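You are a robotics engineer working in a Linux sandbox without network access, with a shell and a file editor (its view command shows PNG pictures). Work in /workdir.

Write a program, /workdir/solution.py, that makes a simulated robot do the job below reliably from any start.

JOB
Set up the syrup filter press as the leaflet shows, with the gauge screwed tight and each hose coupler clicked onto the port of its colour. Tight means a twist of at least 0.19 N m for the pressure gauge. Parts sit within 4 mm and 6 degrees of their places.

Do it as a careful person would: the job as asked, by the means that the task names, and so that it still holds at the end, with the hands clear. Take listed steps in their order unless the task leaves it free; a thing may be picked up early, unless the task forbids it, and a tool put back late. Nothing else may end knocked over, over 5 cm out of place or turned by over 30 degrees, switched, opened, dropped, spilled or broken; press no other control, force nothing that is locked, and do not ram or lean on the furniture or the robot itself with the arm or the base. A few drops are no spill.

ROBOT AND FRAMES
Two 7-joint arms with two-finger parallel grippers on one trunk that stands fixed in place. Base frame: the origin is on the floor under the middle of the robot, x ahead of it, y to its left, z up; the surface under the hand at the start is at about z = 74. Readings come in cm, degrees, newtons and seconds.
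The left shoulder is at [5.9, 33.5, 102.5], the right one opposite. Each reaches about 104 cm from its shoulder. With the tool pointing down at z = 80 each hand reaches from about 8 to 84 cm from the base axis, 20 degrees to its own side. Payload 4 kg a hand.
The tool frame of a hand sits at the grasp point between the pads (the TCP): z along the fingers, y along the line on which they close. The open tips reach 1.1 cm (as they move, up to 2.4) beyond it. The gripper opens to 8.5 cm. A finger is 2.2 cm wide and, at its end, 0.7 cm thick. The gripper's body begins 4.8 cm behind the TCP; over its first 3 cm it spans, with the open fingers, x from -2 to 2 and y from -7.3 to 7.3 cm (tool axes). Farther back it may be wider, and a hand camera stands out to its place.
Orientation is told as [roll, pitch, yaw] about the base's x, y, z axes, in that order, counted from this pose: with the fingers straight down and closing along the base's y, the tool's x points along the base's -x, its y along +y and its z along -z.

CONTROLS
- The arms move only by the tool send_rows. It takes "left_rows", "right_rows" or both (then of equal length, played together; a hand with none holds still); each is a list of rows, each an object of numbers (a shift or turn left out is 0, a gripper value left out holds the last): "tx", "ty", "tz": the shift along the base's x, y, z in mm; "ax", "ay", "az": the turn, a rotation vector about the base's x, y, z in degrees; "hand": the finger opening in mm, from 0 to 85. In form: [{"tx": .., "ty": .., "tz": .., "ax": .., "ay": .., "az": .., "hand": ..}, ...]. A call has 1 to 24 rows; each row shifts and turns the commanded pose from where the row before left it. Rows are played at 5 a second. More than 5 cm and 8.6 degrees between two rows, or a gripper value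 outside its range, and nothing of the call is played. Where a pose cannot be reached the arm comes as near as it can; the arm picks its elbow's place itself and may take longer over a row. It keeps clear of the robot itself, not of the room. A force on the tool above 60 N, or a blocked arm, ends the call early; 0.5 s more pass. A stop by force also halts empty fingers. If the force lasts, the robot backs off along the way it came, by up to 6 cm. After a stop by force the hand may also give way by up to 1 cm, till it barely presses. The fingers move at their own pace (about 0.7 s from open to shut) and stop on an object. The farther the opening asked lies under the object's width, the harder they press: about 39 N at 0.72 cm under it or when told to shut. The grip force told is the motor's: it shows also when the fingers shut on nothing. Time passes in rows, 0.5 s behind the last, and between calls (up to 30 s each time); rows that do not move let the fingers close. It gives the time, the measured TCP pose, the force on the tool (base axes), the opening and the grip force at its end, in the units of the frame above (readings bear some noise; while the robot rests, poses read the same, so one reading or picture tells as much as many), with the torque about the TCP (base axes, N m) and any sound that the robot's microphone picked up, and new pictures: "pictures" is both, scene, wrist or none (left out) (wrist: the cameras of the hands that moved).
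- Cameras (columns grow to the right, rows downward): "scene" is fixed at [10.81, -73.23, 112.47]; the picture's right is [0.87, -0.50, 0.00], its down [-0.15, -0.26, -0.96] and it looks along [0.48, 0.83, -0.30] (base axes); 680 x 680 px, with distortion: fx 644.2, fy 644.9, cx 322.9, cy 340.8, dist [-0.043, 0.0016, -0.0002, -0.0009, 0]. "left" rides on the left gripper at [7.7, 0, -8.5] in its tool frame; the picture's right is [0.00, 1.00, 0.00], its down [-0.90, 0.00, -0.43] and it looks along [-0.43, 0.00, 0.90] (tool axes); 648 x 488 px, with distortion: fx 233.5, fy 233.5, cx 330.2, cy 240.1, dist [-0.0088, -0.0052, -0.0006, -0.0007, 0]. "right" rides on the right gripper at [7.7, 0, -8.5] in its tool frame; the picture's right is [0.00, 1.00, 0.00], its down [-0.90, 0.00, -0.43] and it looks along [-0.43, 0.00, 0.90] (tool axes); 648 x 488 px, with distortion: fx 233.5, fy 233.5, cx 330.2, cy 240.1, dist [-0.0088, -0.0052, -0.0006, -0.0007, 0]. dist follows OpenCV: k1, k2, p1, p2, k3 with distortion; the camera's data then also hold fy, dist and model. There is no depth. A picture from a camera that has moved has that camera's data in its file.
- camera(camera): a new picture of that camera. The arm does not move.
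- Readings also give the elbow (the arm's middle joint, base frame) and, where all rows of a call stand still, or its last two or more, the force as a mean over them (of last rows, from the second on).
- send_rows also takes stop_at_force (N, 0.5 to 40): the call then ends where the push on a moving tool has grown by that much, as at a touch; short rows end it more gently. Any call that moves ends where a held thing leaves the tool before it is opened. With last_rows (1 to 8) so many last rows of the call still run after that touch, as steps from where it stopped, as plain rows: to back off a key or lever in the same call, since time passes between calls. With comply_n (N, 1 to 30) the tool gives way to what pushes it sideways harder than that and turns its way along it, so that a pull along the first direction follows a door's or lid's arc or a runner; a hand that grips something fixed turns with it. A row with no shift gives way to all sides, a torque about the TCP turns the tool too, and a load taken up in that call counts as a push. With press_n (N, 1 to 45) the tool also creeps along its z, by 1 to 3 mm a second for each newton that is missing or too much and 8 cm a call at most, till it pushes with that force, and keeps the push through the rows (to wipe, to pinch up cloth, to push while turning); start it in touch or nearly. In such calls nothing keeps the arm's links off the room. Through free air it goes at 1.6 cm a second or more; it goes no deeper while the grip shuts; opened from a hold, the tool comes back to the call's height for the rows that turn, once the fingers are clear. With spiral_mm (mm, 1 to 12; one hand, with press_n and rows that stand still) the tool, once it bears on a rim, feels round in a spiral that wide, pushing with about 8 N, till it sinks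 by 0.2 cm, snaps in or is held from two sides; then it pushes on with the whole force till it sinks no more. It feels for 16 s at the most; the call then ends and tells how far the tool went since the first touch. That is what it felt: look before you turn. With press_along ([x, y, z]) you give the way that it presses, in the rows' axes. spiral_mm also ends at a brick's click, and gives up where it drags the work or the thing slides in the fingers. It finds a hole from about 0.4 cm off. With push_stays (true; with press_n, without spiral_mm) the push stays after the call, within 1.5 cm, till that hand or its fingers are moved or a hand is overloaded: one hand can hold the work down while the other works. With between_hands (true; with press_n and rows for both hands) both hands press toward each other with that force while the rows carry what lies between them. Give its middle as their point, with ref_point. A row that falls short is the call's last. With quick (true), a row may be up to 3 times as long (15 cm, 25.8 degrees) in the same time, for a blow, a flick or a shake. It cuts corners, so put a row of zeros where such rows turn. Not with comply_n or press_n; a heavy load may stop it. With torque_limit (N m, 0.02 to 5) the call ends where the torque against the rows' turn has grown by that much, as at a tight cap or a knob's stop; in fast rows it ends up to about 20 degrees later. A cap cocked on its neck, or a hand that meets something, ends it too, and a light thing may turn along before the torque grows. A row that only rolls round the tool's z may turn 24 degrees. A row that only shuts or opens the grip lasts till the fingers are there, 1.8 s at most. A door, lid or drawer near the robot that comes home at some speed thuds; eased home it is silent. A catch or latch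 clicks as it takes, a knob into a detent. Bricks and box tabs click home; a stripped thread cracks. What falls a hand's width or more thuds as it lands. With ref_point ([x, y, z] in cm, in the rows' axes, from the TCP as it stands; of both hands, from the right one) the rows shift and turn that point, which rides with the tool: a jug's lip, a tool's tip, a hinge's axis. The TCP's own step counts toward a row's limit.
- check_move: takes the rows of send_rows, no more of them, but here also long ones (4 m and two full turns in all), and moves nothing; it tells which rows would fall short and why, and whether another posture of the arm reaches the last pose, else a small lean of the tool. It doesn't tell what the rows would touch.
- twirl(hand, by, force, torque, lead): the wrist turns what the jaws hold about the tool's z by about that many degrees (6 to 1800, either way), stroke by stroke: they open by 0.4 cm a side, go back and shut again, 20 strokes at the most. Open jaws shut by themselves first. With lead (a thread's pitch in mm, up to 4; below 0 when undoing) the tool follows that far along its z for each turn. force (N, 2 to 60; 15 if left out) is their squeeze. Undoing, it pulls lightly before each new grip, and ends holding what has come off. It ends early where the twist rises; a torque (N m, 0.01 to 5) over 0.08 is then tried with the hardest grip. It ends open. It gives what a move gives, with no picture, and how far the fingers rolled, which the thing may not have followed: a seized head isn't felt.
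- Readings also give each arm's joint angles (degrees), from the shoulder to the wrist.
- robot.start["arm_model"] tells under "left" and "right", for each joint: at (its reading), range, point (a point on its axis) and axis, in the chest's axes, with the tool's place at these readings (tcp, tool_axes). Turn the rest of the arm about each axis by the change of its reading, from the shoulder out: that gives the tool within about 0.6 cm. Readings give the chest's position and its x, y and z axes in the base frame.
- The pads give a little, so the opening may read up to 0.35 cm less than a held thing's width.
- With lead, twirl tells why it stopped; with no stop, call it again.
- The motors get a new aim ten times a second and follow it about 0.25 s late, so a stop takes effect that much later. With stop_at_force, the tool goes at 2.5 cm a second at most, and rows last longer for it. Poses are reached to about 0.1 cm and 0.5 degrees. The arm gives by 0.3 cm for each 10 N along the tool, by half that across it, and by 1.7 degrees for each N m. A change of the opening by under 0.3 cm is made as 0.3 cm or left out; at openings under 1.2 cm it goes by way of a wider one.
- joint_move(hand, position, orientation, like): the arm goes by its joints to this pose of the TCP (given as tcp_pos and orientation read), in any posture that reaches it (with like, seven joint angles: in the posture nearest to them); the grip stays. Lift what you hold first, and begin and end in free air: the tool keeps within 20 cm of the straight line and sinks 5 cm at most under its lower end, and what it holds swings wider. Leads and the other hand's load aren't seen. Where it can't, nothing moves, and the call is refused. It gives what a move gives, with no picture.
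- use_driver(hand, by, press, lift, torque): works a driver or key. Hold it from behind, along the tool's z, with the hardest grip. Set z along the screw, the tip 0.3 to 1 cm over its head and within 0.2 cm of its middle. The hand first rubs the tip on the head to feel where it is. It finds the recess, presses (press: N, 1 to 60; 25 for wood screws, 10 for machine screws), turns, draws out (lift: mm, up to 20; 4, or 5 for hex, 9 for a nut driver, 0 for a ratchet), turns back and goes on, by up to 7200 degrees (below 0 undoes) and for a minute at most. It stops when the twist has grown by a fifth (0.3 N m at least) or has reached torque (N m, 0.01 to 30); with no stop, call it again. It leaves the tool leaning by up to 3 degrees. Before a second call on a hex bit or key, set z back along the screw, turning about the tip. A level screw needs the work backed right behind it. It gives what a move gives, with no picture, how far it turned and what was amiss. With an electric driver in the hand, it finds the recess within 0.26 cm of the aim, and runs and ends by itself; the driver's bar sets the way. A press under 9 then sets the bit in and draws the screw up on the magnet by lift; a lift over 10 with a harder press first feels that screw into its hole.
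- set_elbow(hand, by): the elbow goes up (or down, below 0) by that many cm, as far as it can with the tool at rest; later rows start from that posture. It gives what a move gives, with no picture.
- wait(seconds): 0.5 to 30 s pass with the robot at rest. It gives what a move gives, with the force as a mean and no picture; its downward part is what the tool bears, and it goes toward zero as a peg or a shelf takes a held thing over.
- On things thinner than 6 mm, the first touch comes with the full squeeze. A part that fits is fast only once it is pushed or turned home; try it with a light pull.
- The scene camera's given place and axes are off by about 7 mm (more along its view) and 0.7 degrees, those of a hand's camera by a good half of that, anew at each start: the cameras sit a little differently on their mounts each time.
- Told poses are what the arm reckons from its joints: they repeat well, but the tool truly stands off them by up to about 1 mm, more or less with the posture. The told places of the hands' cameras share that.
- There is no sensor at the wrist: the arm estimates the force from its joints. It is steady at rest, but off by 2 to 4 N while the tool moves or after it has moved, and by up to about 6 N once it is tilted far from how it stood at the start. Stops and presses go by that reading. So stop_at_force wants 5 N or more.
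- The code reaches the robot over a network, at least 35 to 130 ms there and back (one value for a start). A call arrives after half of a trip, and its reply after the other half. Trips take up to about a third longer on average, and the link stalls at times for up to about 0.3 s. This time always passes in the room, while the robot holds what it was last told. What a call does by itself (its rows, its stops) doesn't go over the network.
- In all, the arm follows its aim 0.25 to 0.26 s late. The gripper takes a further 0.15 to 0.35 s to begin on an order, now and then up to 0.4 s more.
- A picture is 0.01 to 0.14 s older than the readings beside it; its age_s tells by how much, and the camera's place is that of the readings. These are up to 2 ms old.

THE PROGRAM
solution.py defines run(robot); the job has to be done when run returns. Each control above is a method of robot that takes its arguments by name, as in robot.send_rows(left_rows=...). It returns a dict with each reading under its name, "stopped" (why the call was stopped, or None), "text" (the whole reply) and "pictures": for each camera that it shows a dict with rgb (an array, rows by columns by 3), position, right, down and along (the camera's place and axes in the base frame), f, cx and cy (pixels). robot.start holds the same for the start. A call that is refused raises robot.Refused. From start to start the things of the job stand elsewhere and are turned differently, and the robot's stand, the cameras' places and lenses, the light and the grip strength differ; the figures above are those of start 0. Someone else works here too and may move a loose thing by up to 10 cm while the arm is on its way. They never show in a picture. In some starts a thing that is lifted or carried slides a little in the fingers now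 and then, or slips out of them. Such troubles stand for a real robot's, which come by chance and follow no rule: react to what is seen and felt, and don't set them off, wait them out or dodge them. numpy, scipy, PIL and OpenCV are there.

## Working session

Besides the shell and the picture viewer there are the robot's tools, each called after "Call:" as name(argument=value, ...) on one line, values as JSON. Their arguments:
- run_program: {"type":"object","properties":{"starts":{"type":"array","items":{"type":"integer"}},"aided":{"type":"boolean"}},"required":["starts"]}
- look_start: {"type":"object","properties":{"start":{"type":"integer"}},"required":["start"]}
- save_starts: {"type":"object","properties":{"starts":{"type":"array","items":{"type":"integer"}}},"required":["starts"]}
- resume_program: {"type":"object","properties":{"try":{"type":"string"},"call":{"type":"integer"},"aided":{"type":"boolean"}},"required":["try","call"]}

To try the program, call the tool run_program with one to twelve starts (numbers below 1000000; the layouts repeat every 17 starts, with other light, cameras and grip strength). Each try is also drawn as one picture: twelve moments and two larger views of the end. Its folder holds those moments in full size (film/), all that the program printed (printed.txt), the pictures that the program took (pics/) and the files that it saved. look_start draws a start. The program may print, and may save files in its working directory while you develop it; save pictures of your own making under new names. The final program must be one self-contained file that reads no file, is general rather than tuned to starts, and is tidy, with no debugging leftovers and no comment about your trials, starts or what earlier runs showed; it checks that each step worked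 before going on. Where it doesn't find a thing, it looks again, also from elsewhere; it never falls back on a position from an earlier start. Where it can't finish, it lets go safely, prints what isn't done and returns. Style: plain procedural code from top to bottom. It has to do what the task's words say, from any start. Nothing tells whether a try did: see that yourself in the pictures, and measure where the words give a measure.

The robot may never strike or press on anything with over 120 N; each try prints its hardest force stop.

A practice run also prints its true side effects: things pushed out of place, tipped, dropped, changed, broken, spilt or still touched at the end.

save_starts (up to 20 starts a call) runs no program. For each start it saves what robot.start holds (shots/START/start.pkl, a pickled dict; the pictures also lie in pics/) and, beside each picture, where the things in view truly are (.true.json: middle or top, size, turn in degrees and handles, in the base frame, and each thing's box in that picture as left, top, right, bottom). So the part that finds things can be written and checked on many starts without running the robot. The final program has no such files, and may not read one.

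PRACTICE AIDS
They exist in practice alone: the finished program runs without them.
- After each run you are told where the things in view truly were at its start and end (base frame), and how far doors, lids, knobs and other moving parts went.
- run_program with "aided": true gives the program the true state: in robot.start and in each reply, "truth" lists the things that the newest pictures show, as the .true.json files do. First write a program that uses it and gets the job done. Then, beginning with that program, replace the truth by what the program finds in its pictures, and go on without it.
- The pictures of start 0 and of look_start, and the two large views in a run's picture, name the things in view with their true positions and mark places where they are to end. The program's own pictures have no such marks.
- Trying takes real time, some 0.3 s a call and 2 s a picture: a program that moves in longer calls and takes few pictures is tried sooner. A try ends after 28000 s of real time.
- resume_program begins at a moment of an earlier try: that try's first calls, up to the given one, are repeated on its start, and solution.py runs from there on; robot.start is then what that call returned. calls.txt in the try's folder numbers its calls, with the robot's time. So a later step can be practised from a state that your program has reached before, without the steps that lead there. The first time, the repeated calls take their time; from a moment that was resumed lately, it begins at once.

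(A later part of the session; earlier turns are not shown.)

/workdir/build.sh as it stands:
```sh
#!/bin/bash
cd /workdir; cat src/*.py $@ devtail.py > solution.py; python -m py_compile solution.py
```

Call:
run_program(starts=[33,43,44,45,46,47,49,50], aided=true)

```text
start 33: the program ran to its end; ended at 732 s after 317 calls; force stops 0; side effects: none; picture: runs/019_start33/film.png
truly, at the start (base frame, cm): filter press stand middle [49.0, 45.7, 87.5], turned -87.0 degrees; filter frame middle [56.3, 85.8, 80.6], turned -106.0 degrees; waffle plate middle [48.8, 20.3, 81.3], turned -112.0 degrees; filter frame middle [54.9, 81.0, 80.6], turned -106.0 degrees; waffle plate middle [46.9, 15.6, 81.3], turned -112.0 degrees; filter frame middle [53.6, 76.2, 80.6], turned -106.0 degrees; waffle plate middle [45.1, 11.0, 81.3], turned -112.0 degrees; filter frame middle [52.2, 71.4, 80.6], turned -106.0 degrees; end plate middle [57.7, 90.6, 81.3], turned -106.0 degrees; closing wedge middle [43.2, 6.3, 82.0], turned -112.0 degrees; pressure gauge middle [35.4, 40.2, 75.5], turned 42.0 degrees; hose coupler middle [39.7, 28.6, 75.1], turned 9.0 degrees; hose coupler middle [57.7, 26.8, 75.1], turned -113.0 degrees; slotted holder middle [46.0, 13.3, 76.5], turned -112.0 degrees; press leaflet middle [70.3, 46.2, 95.3], turned -92.0 degrees
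truly, at the end (base frame, cm): filter press stand middle [49.0, 45.7, 87.5], turned -87.0 degrees; filter frame middle [49.2, 40.8, 81.8], turned -88.0 degrees; waffle plate middle [48.8, 48.8, 82.5], turned -88.0 degrees; filter frame middle [49.0, 44.0, 81.8], turned -88.0 degrees; waffle plate middle [49.0, 45.6, 82.5], turned -88.0 degrees; filter frame middle [49.0, 47.2, 81.8], turned 92.0 degrees; waffle plate middle [49.0, 42.4, 82.5], turned -88.0 degrees; filter frame middle [48.7, 50.4, 81.8], turned -87.0 degrees; end plate middle [49.3, 39.0, 82.5], turned 92.0 degrees; closing wedge middle [49.4, 36.9, 83.2], turned -88.0 degrees; pressure gauge middle [48.5, 56.0, 101.8], turned 144.0 degrees; hose coupler middle [43.3, 55.7, 87.7], turned 120.0 degrees; hose coupler middle [53.7, 56.2, 87.7], turned 103.0 degrees; slotted holder middle [54.9, 81.0, 76.5], turned -106.0 degrees

start 43: the program ran to its end; ended at 721 s after 331 calls; force stops 0; side effects: none; picture: runs/019_start43/film.png
truly, at the start (base frame, cm): filter press stand middle [40.1, 9.2, 87.5], turned 107.0 degrees; filter frame middle [48.1, 50.5, 80.6], turned -118.0 degrees; waffle plate middle [45.6, -11.9, 81.3], turned -73.0 degrees; filter frame middle [45.7, 46.1, 80.6], turned -118.0 degrees; waffle plate middle [47.1, -16.7, 81.3], turned -73.0 degrees; filter frame middle [43.4, 41.7, 80.6], turned -118.0 degrees; waffle plate middle [48.5, -21.4, 81.3], turned -73.0 degrees; filter frame middle [41.1, 37.3, 80.6], turned -118.0 degrees; end plate middle [50.4, 55.0, 81.3], turned -118.0 degrees; closing wedge middle [49.9, -26.2, 82.0], turned -73.0 degrees; pressure gauge middle [29.9, 49.1, 75.5], turned -25.0 degrees; hose coupler middle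 [28.8, -20.1, 75.1], turned -46.0 degrees; hose coupler middle [33.5, -31.6, 75.1], turned -11.0 degrees; press leaflet middle [65.2, 8.8, 95.3], turned -91.0 degrees; slotted holder middle [47.8, -19.1, 76.5], turned -73.0 degrees
truly, at the end (base frame, cm): filter press stand middle [40.2, 9.2, 87.5], turned 107.0 degrees; filter frame middle [38.7, 13.9, 81.8], turned 108.0 degrees; waffle plate middle [41.0, 6.2, 82.5], turned 107.0 degrees; filter frame middle [39.6, 10.8, 81.8], turned 107.0 degrees; waffle plate middle [40.1, 9.3, 82.5], turned -73.0 degrees; filter frame middle [40.6, 7.8, 81.8], turned -73.0 degrees; waffle plate middle [39.2, 12.4, 82.5], turned -73.0 degrees; filter frame middle [41.6, 4.7, 81.8], turned -73.0 degrees; end plate middle [38.2, 15.7, 82.5], turned 108.0 degrees; closing wedge middle [37.5, 17.6, 83.2], turned -72.0 degrees; pressure gauge middle [43.2, -0.6, 101.8], turned -64.0 degrees; hose coupler middle [48.2, 0.9, 87.7], turned 77.0 degrees; hose coupler middle [38.2, -2.2, 87.7], turned 138.0 degrees; slotted holder middle [45.7, 46.1, 76.5], turned -118.0 degrees; slotted holder middle [47.8, -19.1, 76.5], turned -73.0 degrees

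start 44: the program ran to its end; ended at 743 s after 327 calls; force stops 0; side effects: none; picture: runs/019_start44/film.png
truly, at the start (base frame, cm): filter press stand middle [41.8, 2.6, 87.5], turned 76.0 degrees; filter frame middle [47.0, 36.9, 80.6], turned -119.0 degrees; waffle plate middle [46.1, -20.5, 81.3], turned -83.0 degrees; filter frame middle [44.6, 32.5, 80.6], turned -119.0 degrees; waffle plate middle [46.7, -25.5, 81.3], turned -83.0 degrees; filter frame middle [42.2, 28.1, 80.6], turned -119.0 degrees; waffle plate middle [47.3, -30.5, 81.3], turned -83.0 degrees; filter frame middle [39.8, 23.7, 80.6], turned -119.0 degrees; end plate middle [49.4, 41.2, 81.3], turned -119.0 degrees; closing wedge middle [48.0, -35.4, 82.0], turned -83.0 degrees; pressure gauge middle [57.1, 51.2, 75.5], turned -26.0 degrees; hose coupler middle [32.1, -42.0, 75.1], turned 175.0 degrees; hose coupler middle [26.2, -21.7, 75.1], turned 146.0 degrees; slotted holder middle [47.0, -28.0, 76.5], turned -83.0 degrees; press leaflet middle [67.2, 3.6, 95.3], turned -94.0 degrees
truly, at the end (base frame, cm): filter press stand middle [41.8, 2.6, 87.5], turned 76.0 degrees; filter frame middle [43.0, 7.4, 81.8], turned -104.0 degrees; waffle plate middle [41.1, -0.4, 82.5], turned -104.0 degrees; filter frame middle [42.2, 4.3, 81.8], turned -104.0 degrees; waffle plate middle [41.8, 2.8, 82.5], turned -104.0 degrees; filter frame middle [41.5, 1.2, 81.8], turned -104.0 degrees; waffle plate middle [42.5, 5.9, 82.5], turned -104.0 degrees; filter frame middle [40.7, -1.9, 81.8], turned -104.0 degrees; end plate middle [43.4, 9.2, 82.5], turned -104.0 degrees; closing wedge middle [43.9, 11.2, 83.2], turned -104.0 degrees; pressure gauge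 middle [39.4, -7.4, 101.8], turned -13.0 degrees; hose coupler middle [44.4, -8.6, 87.7], turned -53.0 degrees; hose coupler middle [34.3, -6.1, 87.7], turned -101.0 degrees; slotted holder middle [44.6, 32.5, 76.5], turned -119.0 degrees; slotted holder middle [47.0, -28.0, 76.5], turned -83.0 degrees

start 45: the program ran to its end; ended at 756 s after 329 calls; force stops 0; side effects: none; picture: runs/019_start45/film.png
truly, at the start (base frame, cm): filter press stand middle [40.7, 5.5, 87.5], turned -97.0 degrees; filter frame middle [45.4, 39.5, 80.6], turned -100.0 degrees; waffle plate middle [41.2, -22.2, 81.3], turned -91.0 degrees; filter frame middle [44.5, 34.6, 80.6], turned -100.0 degrees; waffle plate middle [41.2, -27.2, 81.3], turned -91.0 degrees; filter frame middle [43.6, 29.6, 80.6], turned -100.0 degrees; waffle plate middle [41.1, -32.2, 81.3], turned -91.0 degrees; filter frame middle [42.8, 24.7, 80.6], turned -100.0 degrees; end plate middle [46.2, 44.4, 81.3], turned -100.0 degrees; closing wedge middle [41.0, -37.2, 82.0], turned -91.0 degrees; pressure gauge middle [25.9, 11.0, 75.5], turned 57.0 degrees; hose coupler middle [48.5, -15.4, 75.1], turned 111.0 degrees; hose coupler middle [26.2, -22.3, 75.1], turned 39.0 degrees; press leaflet middle [61.6, 2.6, 95.3], turned -91.0 degrees; slotted holder middle [41.1, -29.7, 76.5], turned -91.0 degrees; slotted holder middle [44.5, 34.6, 76.5], turned -100.0 degrees
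truly, at the end (base frame, cm): filter press stand middle [40.7, 5.5, 87.5], turned -97.0 degrees; filter frame middle [40.1, 0.6, 81.8], turned -97.0 degrees; waffle plate middle [41.0, 8.6, 82.5], turned -97.0 degrees; filter frame middle [40.5, 3.8, 81.8], turned -97.0 degrees; waffle plate middle [40.7, 5.4, 82.5], turned -97.0 degrees; filter frame middle [40.9, 7.0, 81.8], turned -97.0 degrees; waffle plate middle [40.3, 2.2, 82.5], turned -97.0 degrees; filter frame middle [41.3, 10.1, 81.8], turned 83.0 degrees; end plate middle [39.8, -1.2, 82.5], turned -97.0 degrees; closing wedge middle [39.7, -3.2, 83.2], turned -97.0 degrees; pressure gauge middle [42.0, 15.7, 101.8], turned 85.0 degrees; hose coupler middle [36.8, 16.4, 87.7], turned 131.0 degrees; hose coupler middle [47.2, 15.0, 87.7], turned -67.0 degrees; slotted holder middle [41.1, -29.7, 76.5], turned -91.0 degrees; slotted holder middle [44.5, 34.6, 76.5], turned -100.0 degrees

start 46: the program ran to its end; ended at 477 s after 230 calls; force stops 0; side effects: press frame2 on the floor; picture: runs/019_start46/film.png
truly, at the start (base frame, cm): filter press stand middle [67.9, 0.5, 87.5], turned -87.0 degrees; filter frame middle [69.2, 40.2, 80.6], turned -67.0 degrees; waffle plate middle [66.3, -23.5, 81.3], turned -66.0 degrees; filter frame middle [71.2, 35.6, 80.6], turned -67.0 degrees; waffle plate middle [68.3, -28.1, 81.3], turned -66.0 degrees; filter frame middle [73.2, 31.0, 80.6], turned -67.0 degrees; waffle plate middle [70.3, -32.7, 81.3], turned -66.0 degrees; filter frame middle [75.1, 26.4, 80.6], turned -67.0 degrees; end plate middle [67.3, 44.8, 81.3], turned -67.0 degrees; closing wedge middle [72.3, -37.3, 82.0], turned -66.0 degrees; pressure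 gauge middle [55.9, 19.4, 75.5], turned 122.0 degrees; hose coupler middle [55.0, -2.5, 75.1], turned -44.0 degrees; slotted holder middle [71.2, 35.6, 76.5], turned -67.0 degrees
truly, at the end (base frame, cm): filter press stand middle [67.9, 0.5, 87.5], turned -87.0 degrees; filter frame middle [69.2, 40.2, 80.6], turned -67.0 degrees; waffle plate middle [67.7, 3.5, 82.5], turned -87.0 degrees; filter frame middle [71.2, 35.6, 80.6], turned -67.0 degrees; waffle plate middle [68.3, -28.1, 81.3], turned -66.0 degrees; filter frame middle [-3.4, 27.8, 3.5], turned 97.0 degrees; waffle plate middle [70.3, -32.7, 81.3], turned -66.0 degrees; filter frame middle [67.7, 5.1, 81.8], turned -87.0 degrees; end plate middle [67.3, 44.8, 81.3], turned -67.0 degrees; closing wedge middle [72.3, -37.3, 82.0], turned -66.0 degrees; pressure gauge middle [55.9, 19.4, 75.5], turned 122.0 degrees; hose coupler middle [80.8, -17.3, 75.1], turned 86.0 degrees; hose coupler middle [55.0, -2.5, 75.1], turned -44.0 degrees

start 47: the program ran to its end; ended at 745 s after 305 calls; force stops 0; side effects: none; picture: runs/019_start47/film.png
truly, at the start (base frame, cm): filter press stand middle [48.4, 7.5, 87.5], turned 90.0 degrees; filter frame middle [54.7, 41.5, 80.6], turned -119.0 degrees; waffle plate middle [43.4, -13.2, 81.3], turned -90.0 degrees; filter frame middle [52.3, 37.2, 80.6], turned -119.0 degrees; waffle plate middle [43.4, -18.1, 81.3], turned -90.0 degrees; filter frame middle [49.9, 32.8, 80.6], turned -119.0 degrees; waffle plate middle [43.4, -23.1, 81.3], turned -90.0 degrees; filter frame middle [47.5, 28.4, 80.6], turned -119.0 degrees; end plate middle [57.1, 45.9, 81.3], turned -119.0 degrees; closing wedge middle [43.4, -28.1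, 82.0], turned -90.0 degrees; pressure gauge middle [35.3, 14.9, 75.5], turned 74.0 degrees; hose coupler middle [50.3, -39.6, 75.1], turned 148.0 degrees; hose coupler middle [31.7, -28.4, 75.1], turned -124.0 degrees; press leaflet middle [73.6, 6.5, 95.3], turned -93.0 degrees; slotted holder middle [43.4, -20.6, 76.5], turned -90.0 degrees; slotted holder middle [52.3, 37.2, 76.5], turned -119.0 degrees
truly, at the end (base frame, cm): filter press stand middle [48.5, 7.5, 87.5], turned 90.0 degrees; filter frame middle [48.5, 12.4, 81.8], turned -90.0 degrees; waffle plate middle [48.4, 4.4, 82.5], turned -90.0 degrees; filter frame middle [48.4, 9.2, 81.8], turned -90.0 degrees; waffle plate middle [48.5, 7.6, 82.5], turned -90.0 degrees; filter frame middle [48.5, 6.0, 81.8], turned -90.0 degrees; waffle plate middle [48.5, 10.8, 82.5], turned -90.0 degrees; filter frame middle [48.5, 2.8, 81.8], turned -90.0 degrees; end plate middle [48.5, 14.2, 82.5], turned -90.0 degrees; closing wedge middle [48.5, 16.2, 83.2], turned -91.0 degrees; pressure gauge middle [48.4, -2.8, 101.8], turned 137.0 degrees; hose coupler middle [53.6, -2.8, 87.7], turned 59.0 degrees; hose coupler middle [43.2, -2.8, 87.7], turned -152.0 degrees; slotted holder middle [43.4, -20.7, 76.5], turned -90.0 degrees; press leaflet middle [73.6, 6.5, 95.3], turned -93.0 degrees

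start 49: the program ran to its end; ended at 828 s after 366 calls; force stops 0; side effects: none; picture: runs/019_start49/film.png
truly, at the start (base frame, cm): filter press stand middle [47.3, -3.9, 87.5], turned 85.0 degrees; filter frame middle [50.2, 35.6, 80.6], turned -96.0 degrees; waffle plate middle [46.8, -25.9, 81.3], turned -72.0 degrees; filter frame middle [49.6, 30.6, 80.6], turned -96.0 degrees; waffle plate middle [48.4, -30.6, 81.3], turned -72.0 degrees; filter frame middle [49.1, 25.7, 80.6], turned -96.0 degrees; waffle plate middle [50.0, -35.3, 81.3], turned -72.0 degrees; filter frame middle [48.6, 20.7, 80.6], turned -96.0 degrees; end plate middle [50.7, 40.6, 81.3], turned -96.0 degrees; closing wedge middle [51.6, -40.1, 82.0], turned -72.0 degrees; pressure gauge middle [31.3, 23.1, 75.5], turned 21.0 degrees; hose coupler middle [46.6, -52.7, 75.1], turned 163.0 degrees; hose coupler middle [30.7, 2.2, 75.1], turned 176.0 degrees; press leaflet middle [67.8, -4.7, 95.3], turned -90.0 degrees; slotted holder middle [49.6, 30.6, 76.5], turned -96.0 degrees; slotted holder middle [49.2, -33.0, 76.5], turned -72.0 degrees
truly, at the end (base frame, cm): filter press stand middle [47.3, -3.9, 87.5], turned 85.0 degrees; filter frame middle [47.8, 1.0, 81.8], turned -95.0 degrees; waffle plate middle [47.0, -7.0, 82.5], turned -95.0 degrees; filter frame middle [47.4, -2.2, 81.8], turned -95.0 degrees; waffle plate middle [47.3, -3.8, 82.5], turned -95.0 degrees; filter frame middle [47.2, -5.4, 81.8], turned -95.0 degrees; waffle plate middle [47.5, -0.6, 82.5], turned -95.0 degrees; filter frame middle [46.9, -8.6, 81.8], turned -95.0 degrees; end plate middle [47.9, 2.8, 82.5], turned -94.0 degrees; closing wedge middle [48.0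, 4.9, 83.2], turned -94.0 degrees; pressure gauge middle [46.4, -14.1, 101.8], turned 61.0 degrees; hose coupler middle [51.6, -14.6, 87.7], turned 79.0 degrees; hose coupler middle [41.2, -13.7, 87.7], turned 129.0 degrees; slotted holder middle [49.2, -33.0, 76.5], turned -72.0 degrees

start 50: the program ran to its end; ended at 567 s after 260 calls; force stops 0; side effects: press frame1 on the floor; picture: runs/019_start50/film.png
truly, at the start (base frame, cm): filter press stand middle [49.0, 45.7, 87.5], turned -87.0 degrees; filter frame middle [56.3, 85.8, 80.6], turned -106.0 degrees; waffle plate middle [48.8, 20.3, 81.3], turned -112.0 degrees; filter frame middle [54.9, 81.0, 80.6], turned -106.0 degrees; waffle plate middle [46.9, 15.6, 81.3], turned -112.0 degrees; filter frame middle [53.6, 76.2, 80.6], turned -106.0 degrees; waffle plate middle [45.1, 11.0, 81.3], turned -112.0 degrees; filter frame middle [52.2, 71.4, 80.6], turned -106.0 degrees; end plate middle [57.7, 90.6, 81.3], turned -106.0 degrees; closing wedge middle [43.2, 6.3, 82.0], turned -112.0 degrees; pressure gauge middle [35.4, 40.2, 75.5], turned 42.0 degrees; hose coupler middle [39.7, 28.6, 75.1], turned 9.0 degrees; hose coupler middle [57.7, 26.8, 75.1], turned -113.0 degrees; slotted holder middle [46.0, 13.3, 76.5], turned -112.0 degrees; press leaflet middle [70.3, 46.2, 95.3], turned -92.0 degrees
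truly, at the end (base frame, cm): filter press stand middle [49.0, 45.7, 87.5], turned -87.0 degrees; filter frame middle [56.3, 85.8, 80.6], turned -106.0 degrees; waffle plate middle [48.8, 48.7, 82.5], turned -88.0 degrees; waffle plate middle [49.0, 45.5, 82.5], turned -87.0 degrees; filter frame middle [49.0, 47.1, 81.8], turned 92.0 degrees; waffle plate middle [45.1, 11.0, 81.3], turned -112.0 degrees; filter frame middle [48.8, 50.4, 81.8], turned -87.0 degrees; end plate middle [57.7, 90.6, 81.3], turned -106.0 degrees; closing wedge middle [43.2, 6.3, 82.0], turned -112.0 degrees; pressure gauge middle [35.4, 40.2, 75.5], turned 42.0 degrees; hose coupler middle [39.7, 28.6, 75.1], turned 9.0 degrees; hose coupler middle [57.7, 26.8, 75.1], turned -113.0 degrees; slotted holder middle [54.9, 81.0, 76.5], turned -106.0 degrees
```

```bash
cd /workdir && python dist.py '019_*' | grep -v "held moved" | cut -c1-150; for s in 46 50; do n=$(grep -m1 -o "#[0-9]* .*thud" runs/019_start$s/printed.txt | cut -d' ' -f1 | tr -d '#'); ./seg 019_start$s $((n-8)) $((n+3)) 170 | grep -v ^share; echo; done
```

```text
== 019_start33
   221 hose coupler moved [-4.8 -2.1  0. ] turn -9.0 since #173 t=506.1
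   224 AGAIN green coupler
   265 NOTE offset [0. 0. 0.]
   268 stopped in row 8 (left hand): it sank and bears again, or is held from
== 019_start43
   184 hose coupler moved [-1.8 -6.8  0. ] turn 210.0 since #181 t=390.8
   190 AGAIN red coupler
   214 hose coupler moved [ 4.3 10.7  0. ] turn -315.0 since #197 t=455.8
   217 AGAIN red coupler
   285 NOTE offset [-0.02 -0.3   0.  ]
   288 stopped in row 8 (left hand): it sank and bears again, or is held from
== 019_start44
   202 hose coupler moved [-0.2  9.4  0. ] turn -325.0 since #189 t=454.6
   205 AGAIN red coupler
   281 NOTE offset [ 0. -0.  0.]
   284 stopped in row 8 (left hand): it sank and bears again, or is held from
== 019_start45
   205 hose coupler moved [ 0.1 -9.7  0. ] turn 99.0 since #205 t=465.8
   205 hose coupler moved [-0.1  9.7  0. ] turn -99.0 since #194 t=465.8
   208 hose coupler moved [ 0.1 -9.7  0. ] turn 99.0 since #208 t=469.2
   208 hose coupler moved [-0.1  9.7  0. ] turn -99.0 since #205 t=469.2
   208 AGAIN red coupler
   215 hose coupler moved [ 0.1 -9.7  0. ] turn 99.0 since #215 t=487.8
   215 hose coupler moved [-0.1  9.7  0. ] turn -99.0 since #208 t=487.8
   281 NOTE offset [-0.41 -0.19  0.  ]
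   284 stopped in row 8 (right hand): it sank and bears again, or is held fro
== 019_start46
   61 heard thud
   61 stopped in row 9 (left hand): the held thing left the tool; the comman
   63 heard thud
   76 AGAIN frame
   91 AGAIN frame
   106 AGAIN frame
   122 AGAIN frame
   137 AGAIN frame
   152 AGAIN frame
   167 AGAIN frame
   182 AGAIN frame
   197 AGAIN frame
   212 AGAIN frame
   227 AGAIN frame
   229 Not done: frame, waffle, frame, waffle, frame, end plate, wedge, red coupler, green coupler, gauge
== 019_start47
   260 NOTE offset [ 0.36 -0.27  0.  ]
   263 stopped in row 8 (right hand): it sank and bears again, or is held fro
== 019_start49
   98 stopped in row 5 (left hand): the held thing left the tool; the comman
   113 AGAIN frame
   155 stopped in row 6 (left hand): the held thing left the tool; the comman
   170 AGAIN frame
   246 hose coupler moved [-1.6 -9.8  0. ] turn 356.0 since #246 t=543.6
   246 hose coupler moved [1.6 9.8 0. ] turn -356.0 since #236 t=543.6
   249 hose coupler moved [-1.6 -9.8  0. ] turn 356.0 since #249 t=547.5
   249 hose coupler moved [1.6 9.8 0. ] turn -356.0 since #246 t=547.5
   249 AGAIN red coupler
   253 hose coupler moved [-1.6 -9.8  0. ] turn 356.0 since #253 t=556.4
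   253 hose coupler moved [1.6 9.8 0. ] turn -356.0 since #249 t=556.4
   325 NOTE offset [ 0.13 -0.27  0.  ]
   328 stopped in row 8 (right hand): it sank and bears again, or is held fro
== 019_start50
   91 heard thud
   91 stopped in row 20 (left hand): the held thing left the tool; the comma
   93 heard thud
   106 AGAIN frame
   121 AGAIN frame
   136 AGAIN frame
   151 AGAIN frame
   166 AGAIN frame
   181 AGAIN frame
   196 AGAIN frame
   211 AGAIN frame
   226 AGAIN frame
   241 AGAIN frame
   256 AGAIN frame
   259 Not done: frame, waffle, frame, end plate, wedge, red coupler, green coupler, gauge
 #53 130.8 r [31.94, -43.63, 109.88] [0.0, -0.1, 120.0] F [0.0, 1.1, -0.5] w 2.26
 #55 136.8 l [71.04, 30.18, 91.84] [-0.1, 19.8, -157.1] F [-1.6, 2.1, -1.8] w 3.33
 #56 camera left
track frame [ 73.17 30.95 80.6 -0. -0. -67.28] edge 0.66 col 0.77 err [-0.03 -0.05 -0. ] true yaw -67.0 tilt 0
 #57 139.9 l {'saf': 10} [72.53, 30.76, 87.09] [0.3, 20.1, -156.9] F [-1.8, 1.1, -0.2] w 3.33
 #58 141.5 l [72.53, 30.76, 87.11] [0.3, 20.1, -156.9] F [-2.3, 1.1, 1.0] w 2.0
 #59 143.4 l [72.59, 30.73, 93.12] [0.4, 20.1, -156.9] F [-2.5, -0.7, -3.9] w 2.0
 #61 146.1 l [68.0, 30.73, 108.84] [0.5, 20.3, -156.9] F [-2.9, 0.6, -2.0] w 0.0 heard: thud stopped in row 9: the held thing left the tool
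 #63 149.2 l [63.07, 27.66, 103.07] [-0.2, 15.0, -149.9] F [-3.0, 0.5, -2.6] w 8.51 heard: thud
 #64 camera left

 #84 198.3 l [41.71, 60.84, 96.03] [0.3, 0.0, 166.4] F [0.9, -2.5, -0.1] w 4.0
 #85 203.2 l [54.46, 79.63, 91.91] [0.0, 9.9, -106.2] F [-0.5, -1.7, -0.3] w 4.32
 #86 camera left
track frame [ 54.95 81.02 80.6 0. -0. -106.19] edge 0.59 col 0.83 err [0.05 0.02 0. ] true yaw -106.0 tilt 0
 #87 206.2 l {'saf': 10} [54.74, 80.32, 87.01] [-0.1, 9.9, -106.2] F [0.3, -1.5, -1.0] w 4.32
 #88 207.8 l [54.75, 80.32, 87.05] [-0.1, 9.9, -106.2] F [0.5, -1.3, -0.9] w 3.0
 #89 209.8 l [54.65, 80.33, 93.05] [0.0, 10.0, -106.2] F [-0.8, -0.8, -2.1] w 3.0
 #91 215.0 l [42.62, 62.38, 113.99] [0.2, 10.1, -97.3] F [0.0, -1.1, -0.2] w 0.0 heard: thud stopped in row 20: the held thing left the tool
 #93 218.1 l [42.8, 62.37, 103.99] [0.0, 0.1, -89.9] F [-0.6, -1.1, 0.3] w 8.48 heard: thud
 #94 camera left
```

```bash
cd /workdir && ./build.sh && wc -l src/*.py && cat src/a_base.py
```

```text
  291 src/a_base.py
  358 src/b_vision.py
  166 src/b_wsearch.py
  285 src/c_arm.py
  249 src/d_plan.py
  224 src/e_steps.py
  459 src/f_steps.py
   17 src/y_dev.py
 2049 total
"""Sets up the syrup filter press: plates, wedge, hose couplers, pressure gauge.

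Things are found by fitting their outlines to the pictures of the hand cameras.
Grips and ways are chosen by testing reach and clearance against those shapes.
Lengths are in cm, angles in degrees; a pose is a 4 x 4 matrix in the base frame.
"""
from functools import lru_cache
from heapq import heapify, heappop, heappush
from itertools import islice, product
from types import SimpleNamespace as Record

import cv2
import numpy as np
from numpy.linalg import inv, norm
from scipy import ndimage
from scipy.spatial import ConvexHull
from scipy.spatial.transform import Rotation

S = Record()  # all that is known during one run; filled in by begin()

HANDS = ("left", "right")
SIDE = {"left": 1, "right": -1}
OTHER = {"left": "right", "right": "left"}
UP = np.array([0.0, 0.0, 1.0])
FINGERS_DOWN = np.diag([-1.0, 1.0, -1.0, 1.0])
TABLE_HEIGHT = 74.0


# ---------------------------------------------------------------- poses

def frame(at=(0, 0, 0), yaw=0.0, pitch=0.0, roll=0.0):
    pose = np.eye(4)
    pose[:3, :3] = Rotation.from_euler("xyz", [roll, pitch, yaw], degrees=True).as_matrix()
    pose[:3, 3] = at
    return pose


def apply(pose, points):
    return np.asarray(points, float) @ pose[:3, :3].T + pose[:3, 3]


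def shifted(pose, by):
    pose = pose.copy()
    pose[..., :3, 3] += by
    return pose


def turned(pose, vector, pivot):
    turn = np.eye(4)
    turn[:3, :3] = Rotation.from_rotvec(vector, degrees=True).as_matrix()
    turn[:3, 3] = pivot - turn[:3, :3] @ pivot
    return turn @ pose


def backed(tool, by):
    return shifted(tool, -by * tool[..., :3, 2])


def difference(start, end):
    """The shift and the rotation vector that lead from one pose to another."""
    turn = Rotation.from_matrix(end[:3, :3] @ start[:3, :3].T).as_rotvec(degrees=True)
    return end[:3, 3] - start[:3, 3], turn


def heading(vector):
    return np.degrees(np.arctan2(vector[1], vector[0]))


def lean(pose):
    return np.degrees(np.arccos(np.clip(pose[2, 2], -1, 1)))


def wrap(angle):
    return (angle + 180) % 360 - 180


def unit(vectors):
    return vectors / (norm(vectors, axis=-1, keepdims=True) + 1e-9)


def span(reach, step):
    count = int(round(reach / step))
    return np.arange(-count, count + 1) * step


# ---------------------------------------------------------------- shapes
# The stand's x runs from its head block to its tail wall; a plate's x goes through
# its thickness. Each origin lies in the middle of the underside, with z up.

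STACK = ("frame", "waffle", "frame", "waffle", "frame", "waffle", "frame", "end plate", "wedge")
THICK = {"frame": 2.0, "waffle": 1.2, "end plate": 1.6, "wedge": 2.4}
TALL = {"frame": 11.6, "waffle": 13.0, "end plate": 13.0, "wedge": 14.4}
COLOUR = {"frame": "blue", "waffle": "white", "end plate": "dark", "wedge": "yellow",
          "red coupler": "red", "green coupler": "green", "gauge": "white"}
COUPLERS = ("red coupler", "green coupler")
FITTINGS = (*COUPLERS, "gauge")
RACKS = {"frame rack": ("end plate", "frame", "frame", "frame", "frame"),
         "waffle rack": ("waffle", "waffle", "waffle", "wedge")}
TAB_WIDTH, EAR_LOW, EAR_TOP, SLOT_FLOOR = 3.0, 8.1, 9.4, 0.8
HEAD_FACE, TAIL_FACE, RAIL_TOP = -5.73, 10.25, 10.1
PLATE_SEAT = RAIL_TOP - EAR_LOW
PORT_X, PORT_Y, PORT_SEAT, PORT_TOP = -10.35, 5.2, 11.4, 12.6
PIPE_SEAT, PIPE_TOP = 26.2, 27.0
COUPLER_RADIUS, COUPLER_LENGTH, BARB_WIDTH = 1.14, 4.6, 1.15
GAUGE_WIDTH, DIAL = 4.15, 3.09
GAUGE_TIPPED = 55.0  # its lean when it lies on its rim and its foot
LEAFLET_ON_PLINTH = frame((0, 0, 8.55), pitch=29.8)
UNSEEN, SMOOTH, SHARP = range(3)  # which edges of a solid show: none, its silhouette, or all


def box(x, y, z, drawn=SHARP):
    """A solid: middle, half sizes, whether it is round, which of its edges show."""
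    limits = np.array([v if np.ndim(v) else (-v, v) for v in (x, y, z)], float)
    return np.r_[limits.mean(1), abs(limits[:, 1] - limits[:, 0]) / 2, 0, drawn]


def drum(x, y, radius, z, drawn=SHARP):
    return np.array([x, y, np.mean(z), radius, radius, (z[1] - z[0]) / 2, 1, drawn])


def ring(x, y, z, radius):
    angles = np.radians(np.arange(0, 360, 45))
    return [(x + radius * np.cos(a), y + radius * np.sin(a), z) for a in angles]


def slots(rack):
    return [np.array([5.0 * i - 2.5 * (len(RACKS[rack]) - 1), 0, SLOT_FLOOR])
            for i in range(len(RACKS[rack]))]


def holder_solids(rack):
    half = 2.5 * len(RACKS[rack]) + 0.4
    cuts = [slot[0] + side * (THICK[kind] / 2 + 0.15)
            for slot, kind in zip(slots(rack), RACKS[rack]) for side in (-1, 1)]
    walls = np.reshape([-half, *cuts, half], (-1, 2))
    return [box(half, 6, (0, SLOT_FLOOR))] + [box(wall, 6, (SLOT_FLOOR, 5)) for wall in walls]


@lru_cache(None)
def solids(kind):
    if kind in THICK:
        half = THICK[kind] / 2
        rows = [box(half, 7.2, (EAR_LOW, EAR_TOP)), box(half, TAB_WIDTH / 2, (EAR_TOP, TALL[kind]))]
        if kind == "frame":
            rows += [box(half, 5.45, z) for z in ((0.3, 1.3), (6.9, EAR_LOW))]
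            rows += [box(half, (4.2 * side, 5.45 * side), (1.3, 6.9)) for side in (-1, 1)]
        elif kind == "wedge":
            rows += [box(half, 5.45, (4.5, EAR_LOW)), box(half, 5.45, (3.0, 4.5), UNSEEN)]
        else:
            rows += [box(half, 5.45, (0.3, EAR_LOW))]
        rows += [box(0.5, 5.0, (0, 3.0 if kind == "wedge" else 0.3), UNSEEN)]
    elif kind in COUPLERS:
        rows = [drum(0, 0, 1.14, (0, 2.38), SMOOTH), drum(0, 0, 0.8, (2.38, 2.78), SMOOTH),
                drum(0, 0, 0.55, (2.78, 4.6))]
    elif kind == "gauge":
        rows = [drum(0, 0, 1.1, (0, 1.35), SMOOTH), drum(0, 0, 2.1, (1.35, 3.03)),
                drum(0, 0, 1.95, (2.9, DIAL))]
    elif kind == "stand":
        rows = [box(12.85, 8, (0, 1.4)), box((-12.22, -5.83), 6.9, (1.4, 11.2)),
                box((10.3, 12.1), 6.9, (1.4, 10.8)), drum(PORT_X, 0, 0.71, (11.2, PIPE_SEAT)),
                drum(PORT_X, 0, 0.45, (PIPE_SEAT, PIPE_TOP))]
        for side in (-1, 1):
            rows += [box((-5.83, 10.3), (5.66 * side, 6.52 * side), (8.9, RAIL_TOP)),
                     drum(PORT_X, PORT_Y * side, 1.49, (11.2, PORT_SEAT)),
                     drum(PORT_X, PORT_Y * side, 0.52, (PORT_SEAT, PORT_TOP))]
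    elif kind in RACKS:
        rows = holder_solids(kind)
        for slot, plate in zip(slots(kind), RACKS[kind]):
            rows += list(solids(plate) + np.r_[slot, np.zeros(5)])
    elif kind == "pad rim":
        rows = [box((1.08, 1.1), 0.26, (-2.73, 0.7))]
    elif kind == "leaflet":
        rows = [box((0, 0.1), 21, (0, 30.0))]
    elif kind == "plinth":
        rows = [box((-0.7, 19.7), 24.9, (0, 8.0)), box((8, 19), 21, (8.0, 20), UNSEEN)]
    else:
        rows = holder_solids(kind.replace("holder", "rack"))
    return np.array(rows)


@lru_cache(None)
def marks(kind):
    """Points on a thing's surface, by the colour they should show."""
    if kind in THICK:
        half = THICK[kind] / 2
        points = [(0, y, EAR_TOP) for y in (-6.5, -4.5, -2.5, 2.5, 4.5, 6.5)] + [(0, 0, TALL[kind])]
        points += [(x, y, z) for x in (-half, half)
                   for y, z in ((0, 10.5), (-6, 8.8), (6, 8.8), (-4.9, 6), (4.9, 6))]
        found = {COLOUR[kind]: points}
    elif kind in COUPLERS:
        found = {COLOUR[kind]: [p for z in (0.4, 1.2, 2.0) for p in ring(0, 0, z, 1.14)]}
    elif kind == "gauge":
        found = {"white": ring(0, 0, DIAL, 0.6) + ring(0, 0, DIAL, 1.4)}
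    elif kind == "stand":
        found = {"red": ring(PORT_X, -PORT_Y, PORT_SEAT, 1.0),
                 "green": ring(PORT_X, PORT_Y, PORT_SEAT, 1.0)}
    elif kind == "leaflet":
        found = {"white": [(0, y, z) for y in (-20, -10, 0, 10, 20) for z in (1, 8, 15, 22, 29)]}
    else:
        found = {}
        for slot, plate in zip(slots(kind), RACKS[kind]) if kind in RACKS else ():
            found.setdefault(COLOUR[plate], []).extend(marks(plate)[COLOUR[plate]][:7] + slot)
    return {colour: np.array(points, float) for colour, points in found.items()}


def tip_reach(opening):
    """How far the finger tips stand beyond the TCP."""
    return np.sqrt(5.7 ** 2 - (opening / 2 - 0.6) ** 2) - 3.3


def finger_solids(opening):
    gap, tip = opening / 2, tip_reach(opening)
    halves = [(1.1, (gap, gap + 0.72), (tip - 3.75, tip)), (0.8, (gap + 0.72, gap + 1.45), (tip - 4.4, tip - 0.6))]
    return np.array([box(x, side * np.array(y), z) for x, y, z in halves for side in (-1, 1)])


def link_solids(opening):
    """The bars that carry the fingers, each as a chain of small blocks."""
    gap, tip = opening / 2, tip_reach(opening)
    swing = np.arcsin((0.6 - gap) / 5.7) + 0.58
    knuckle = (3.06 + 3.17 * np.cos(swing), 3.17 * np.sin(swing) - 8.35)
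    inner, outer = (gap + 0.75, tip - 4.45), (gap + 2.55, tip - 5.1)
    bars = [(1.85, inner, (1.32, -7.75), 7), (1.35, outer, knuckle, 7), (1.35, knuckle, (3.06, -8.35), 4),
            (0.8, inner, outer, 3)]
    return np.array([box(x, (side * y - 0.55, side * y + 0.55), (z - 0.55, z + 0.55))
                     for x, one, two, count in bars for y, z in np.linspace(one, two, count) for side in (-1, 1)])


def palm_solids():
    """The gripper's body with the camera and its bracket."""
    return np.array([box(2.0, 3.7, (-10, -7.6)), box(2.0, 2.0, (-7.6, -5.0)), drum(0, 0, 3.8, (-22, -10)),
                     box((-5.4, -3), 1.75, (-12, -8.2)), box((3.5, 7.5), 4.7, (-16.4, -14)),
                     box((3.7, 7), 0.6, (-12.5, -10)), box((6.5, 9.8), 1.3, (-11.4, -8.2))])


def thing(kind, pose):
    """source is where it last rested, seen whether its pose is confirmed, done whether it is installed."""
    return Record(kind=kind, pose=pose, solids=solids(kind), source=pose,
                  seen=False, done=False, fell=False, threaded=False, misses=0)


def gather(things):
    """All solids of some things, each with its own axes and middle in the base frame."""
    rows = np.vstack([t.solids for t in things])
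    return Record(axes=np.array([t.pose[:3, :3] for t in things for _ in t.solids]),
                  middle=np.vstack([apply(t.pose, t.solids[:, :3]) for t in things]),
                  half=rows[:, 3:6], round=rows[:, 6] > 0)


def distance(world, points, within=8.0):
    """From each point to the nearest solid (below zero inside), told up to a limit."""
    nearest = np.full(len(points), float(within))
    extent = np.einsum("mij,mj->mi", abs(world.axes), world.half) + within
    close = ((world.middle + extent > points.min(0)) & (world.middle - extent < points.max(0))).all(1)
    for axes, middle, half, is_round in zip(world.axes[close], world.middle[close], world.half[close],
                                            world.round[close]):
        offset = points - middle
        near = np.flatnonzero(np.einsum("ij,ij->i", offset, offset) < (norm(half) + within) ** 2)
        if len(near):
            local = axes.T @ offset[near].T
            if is_round:
                out = np.array([np.hypot(local[0], local[1]) - half[0], abs(local[2]) - half[2]])
            else:
                out = abs(local) - half[:, None]
            gap = np.sqrt((np.maximum(out, 0) ** 2).sum(0)) + np.minimum(out.max(0), 0)
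            nearest[near] = np.minimum(nearest[near], gap)
    return nearest


def first_hit(world, eye, points):
    """Where the ray from the eye through each point first meets a solid; 1 is at the point."""
    scale = world.axes / np.maximum(world.half - 0.03, 0.01)[:, None, :]
    start = np.einsum("mi,mij->jm", eye - world.middle, scale)[..., None]
    ray = scale.transpose(2, 0, 1) @ (points - eye).T + 1e-9
    one, two = (-1 - start) / ray, (1 - start) / ray
    enter, leave = np.minimum(one, two), np.maximum(one, two)
    if world.round.any():
        s, r = start[:2, world.round], ray[:2, world.round]
        a, b = (r * r).sum(0), (r * s).sum(0)
        root = np.sqrt(np.maximum(b * b - a * ((s * s).sum(0) - 1), 0))
        enter[:2, world.round], leave[:2, world.round] = (-b - root) / a, (-b + root) / a
    enter, leave = enter.max(0), leave.min(0)
    return np.where((enter < leave) & (leave > 0), enter, np.inf).min(0)


def hidden(world, eye, points):
    return first_hit(world, eye, points) < 1


def others(*left_out):
    return [t for t in S.things if not any(t is one for one in left_out)]
```

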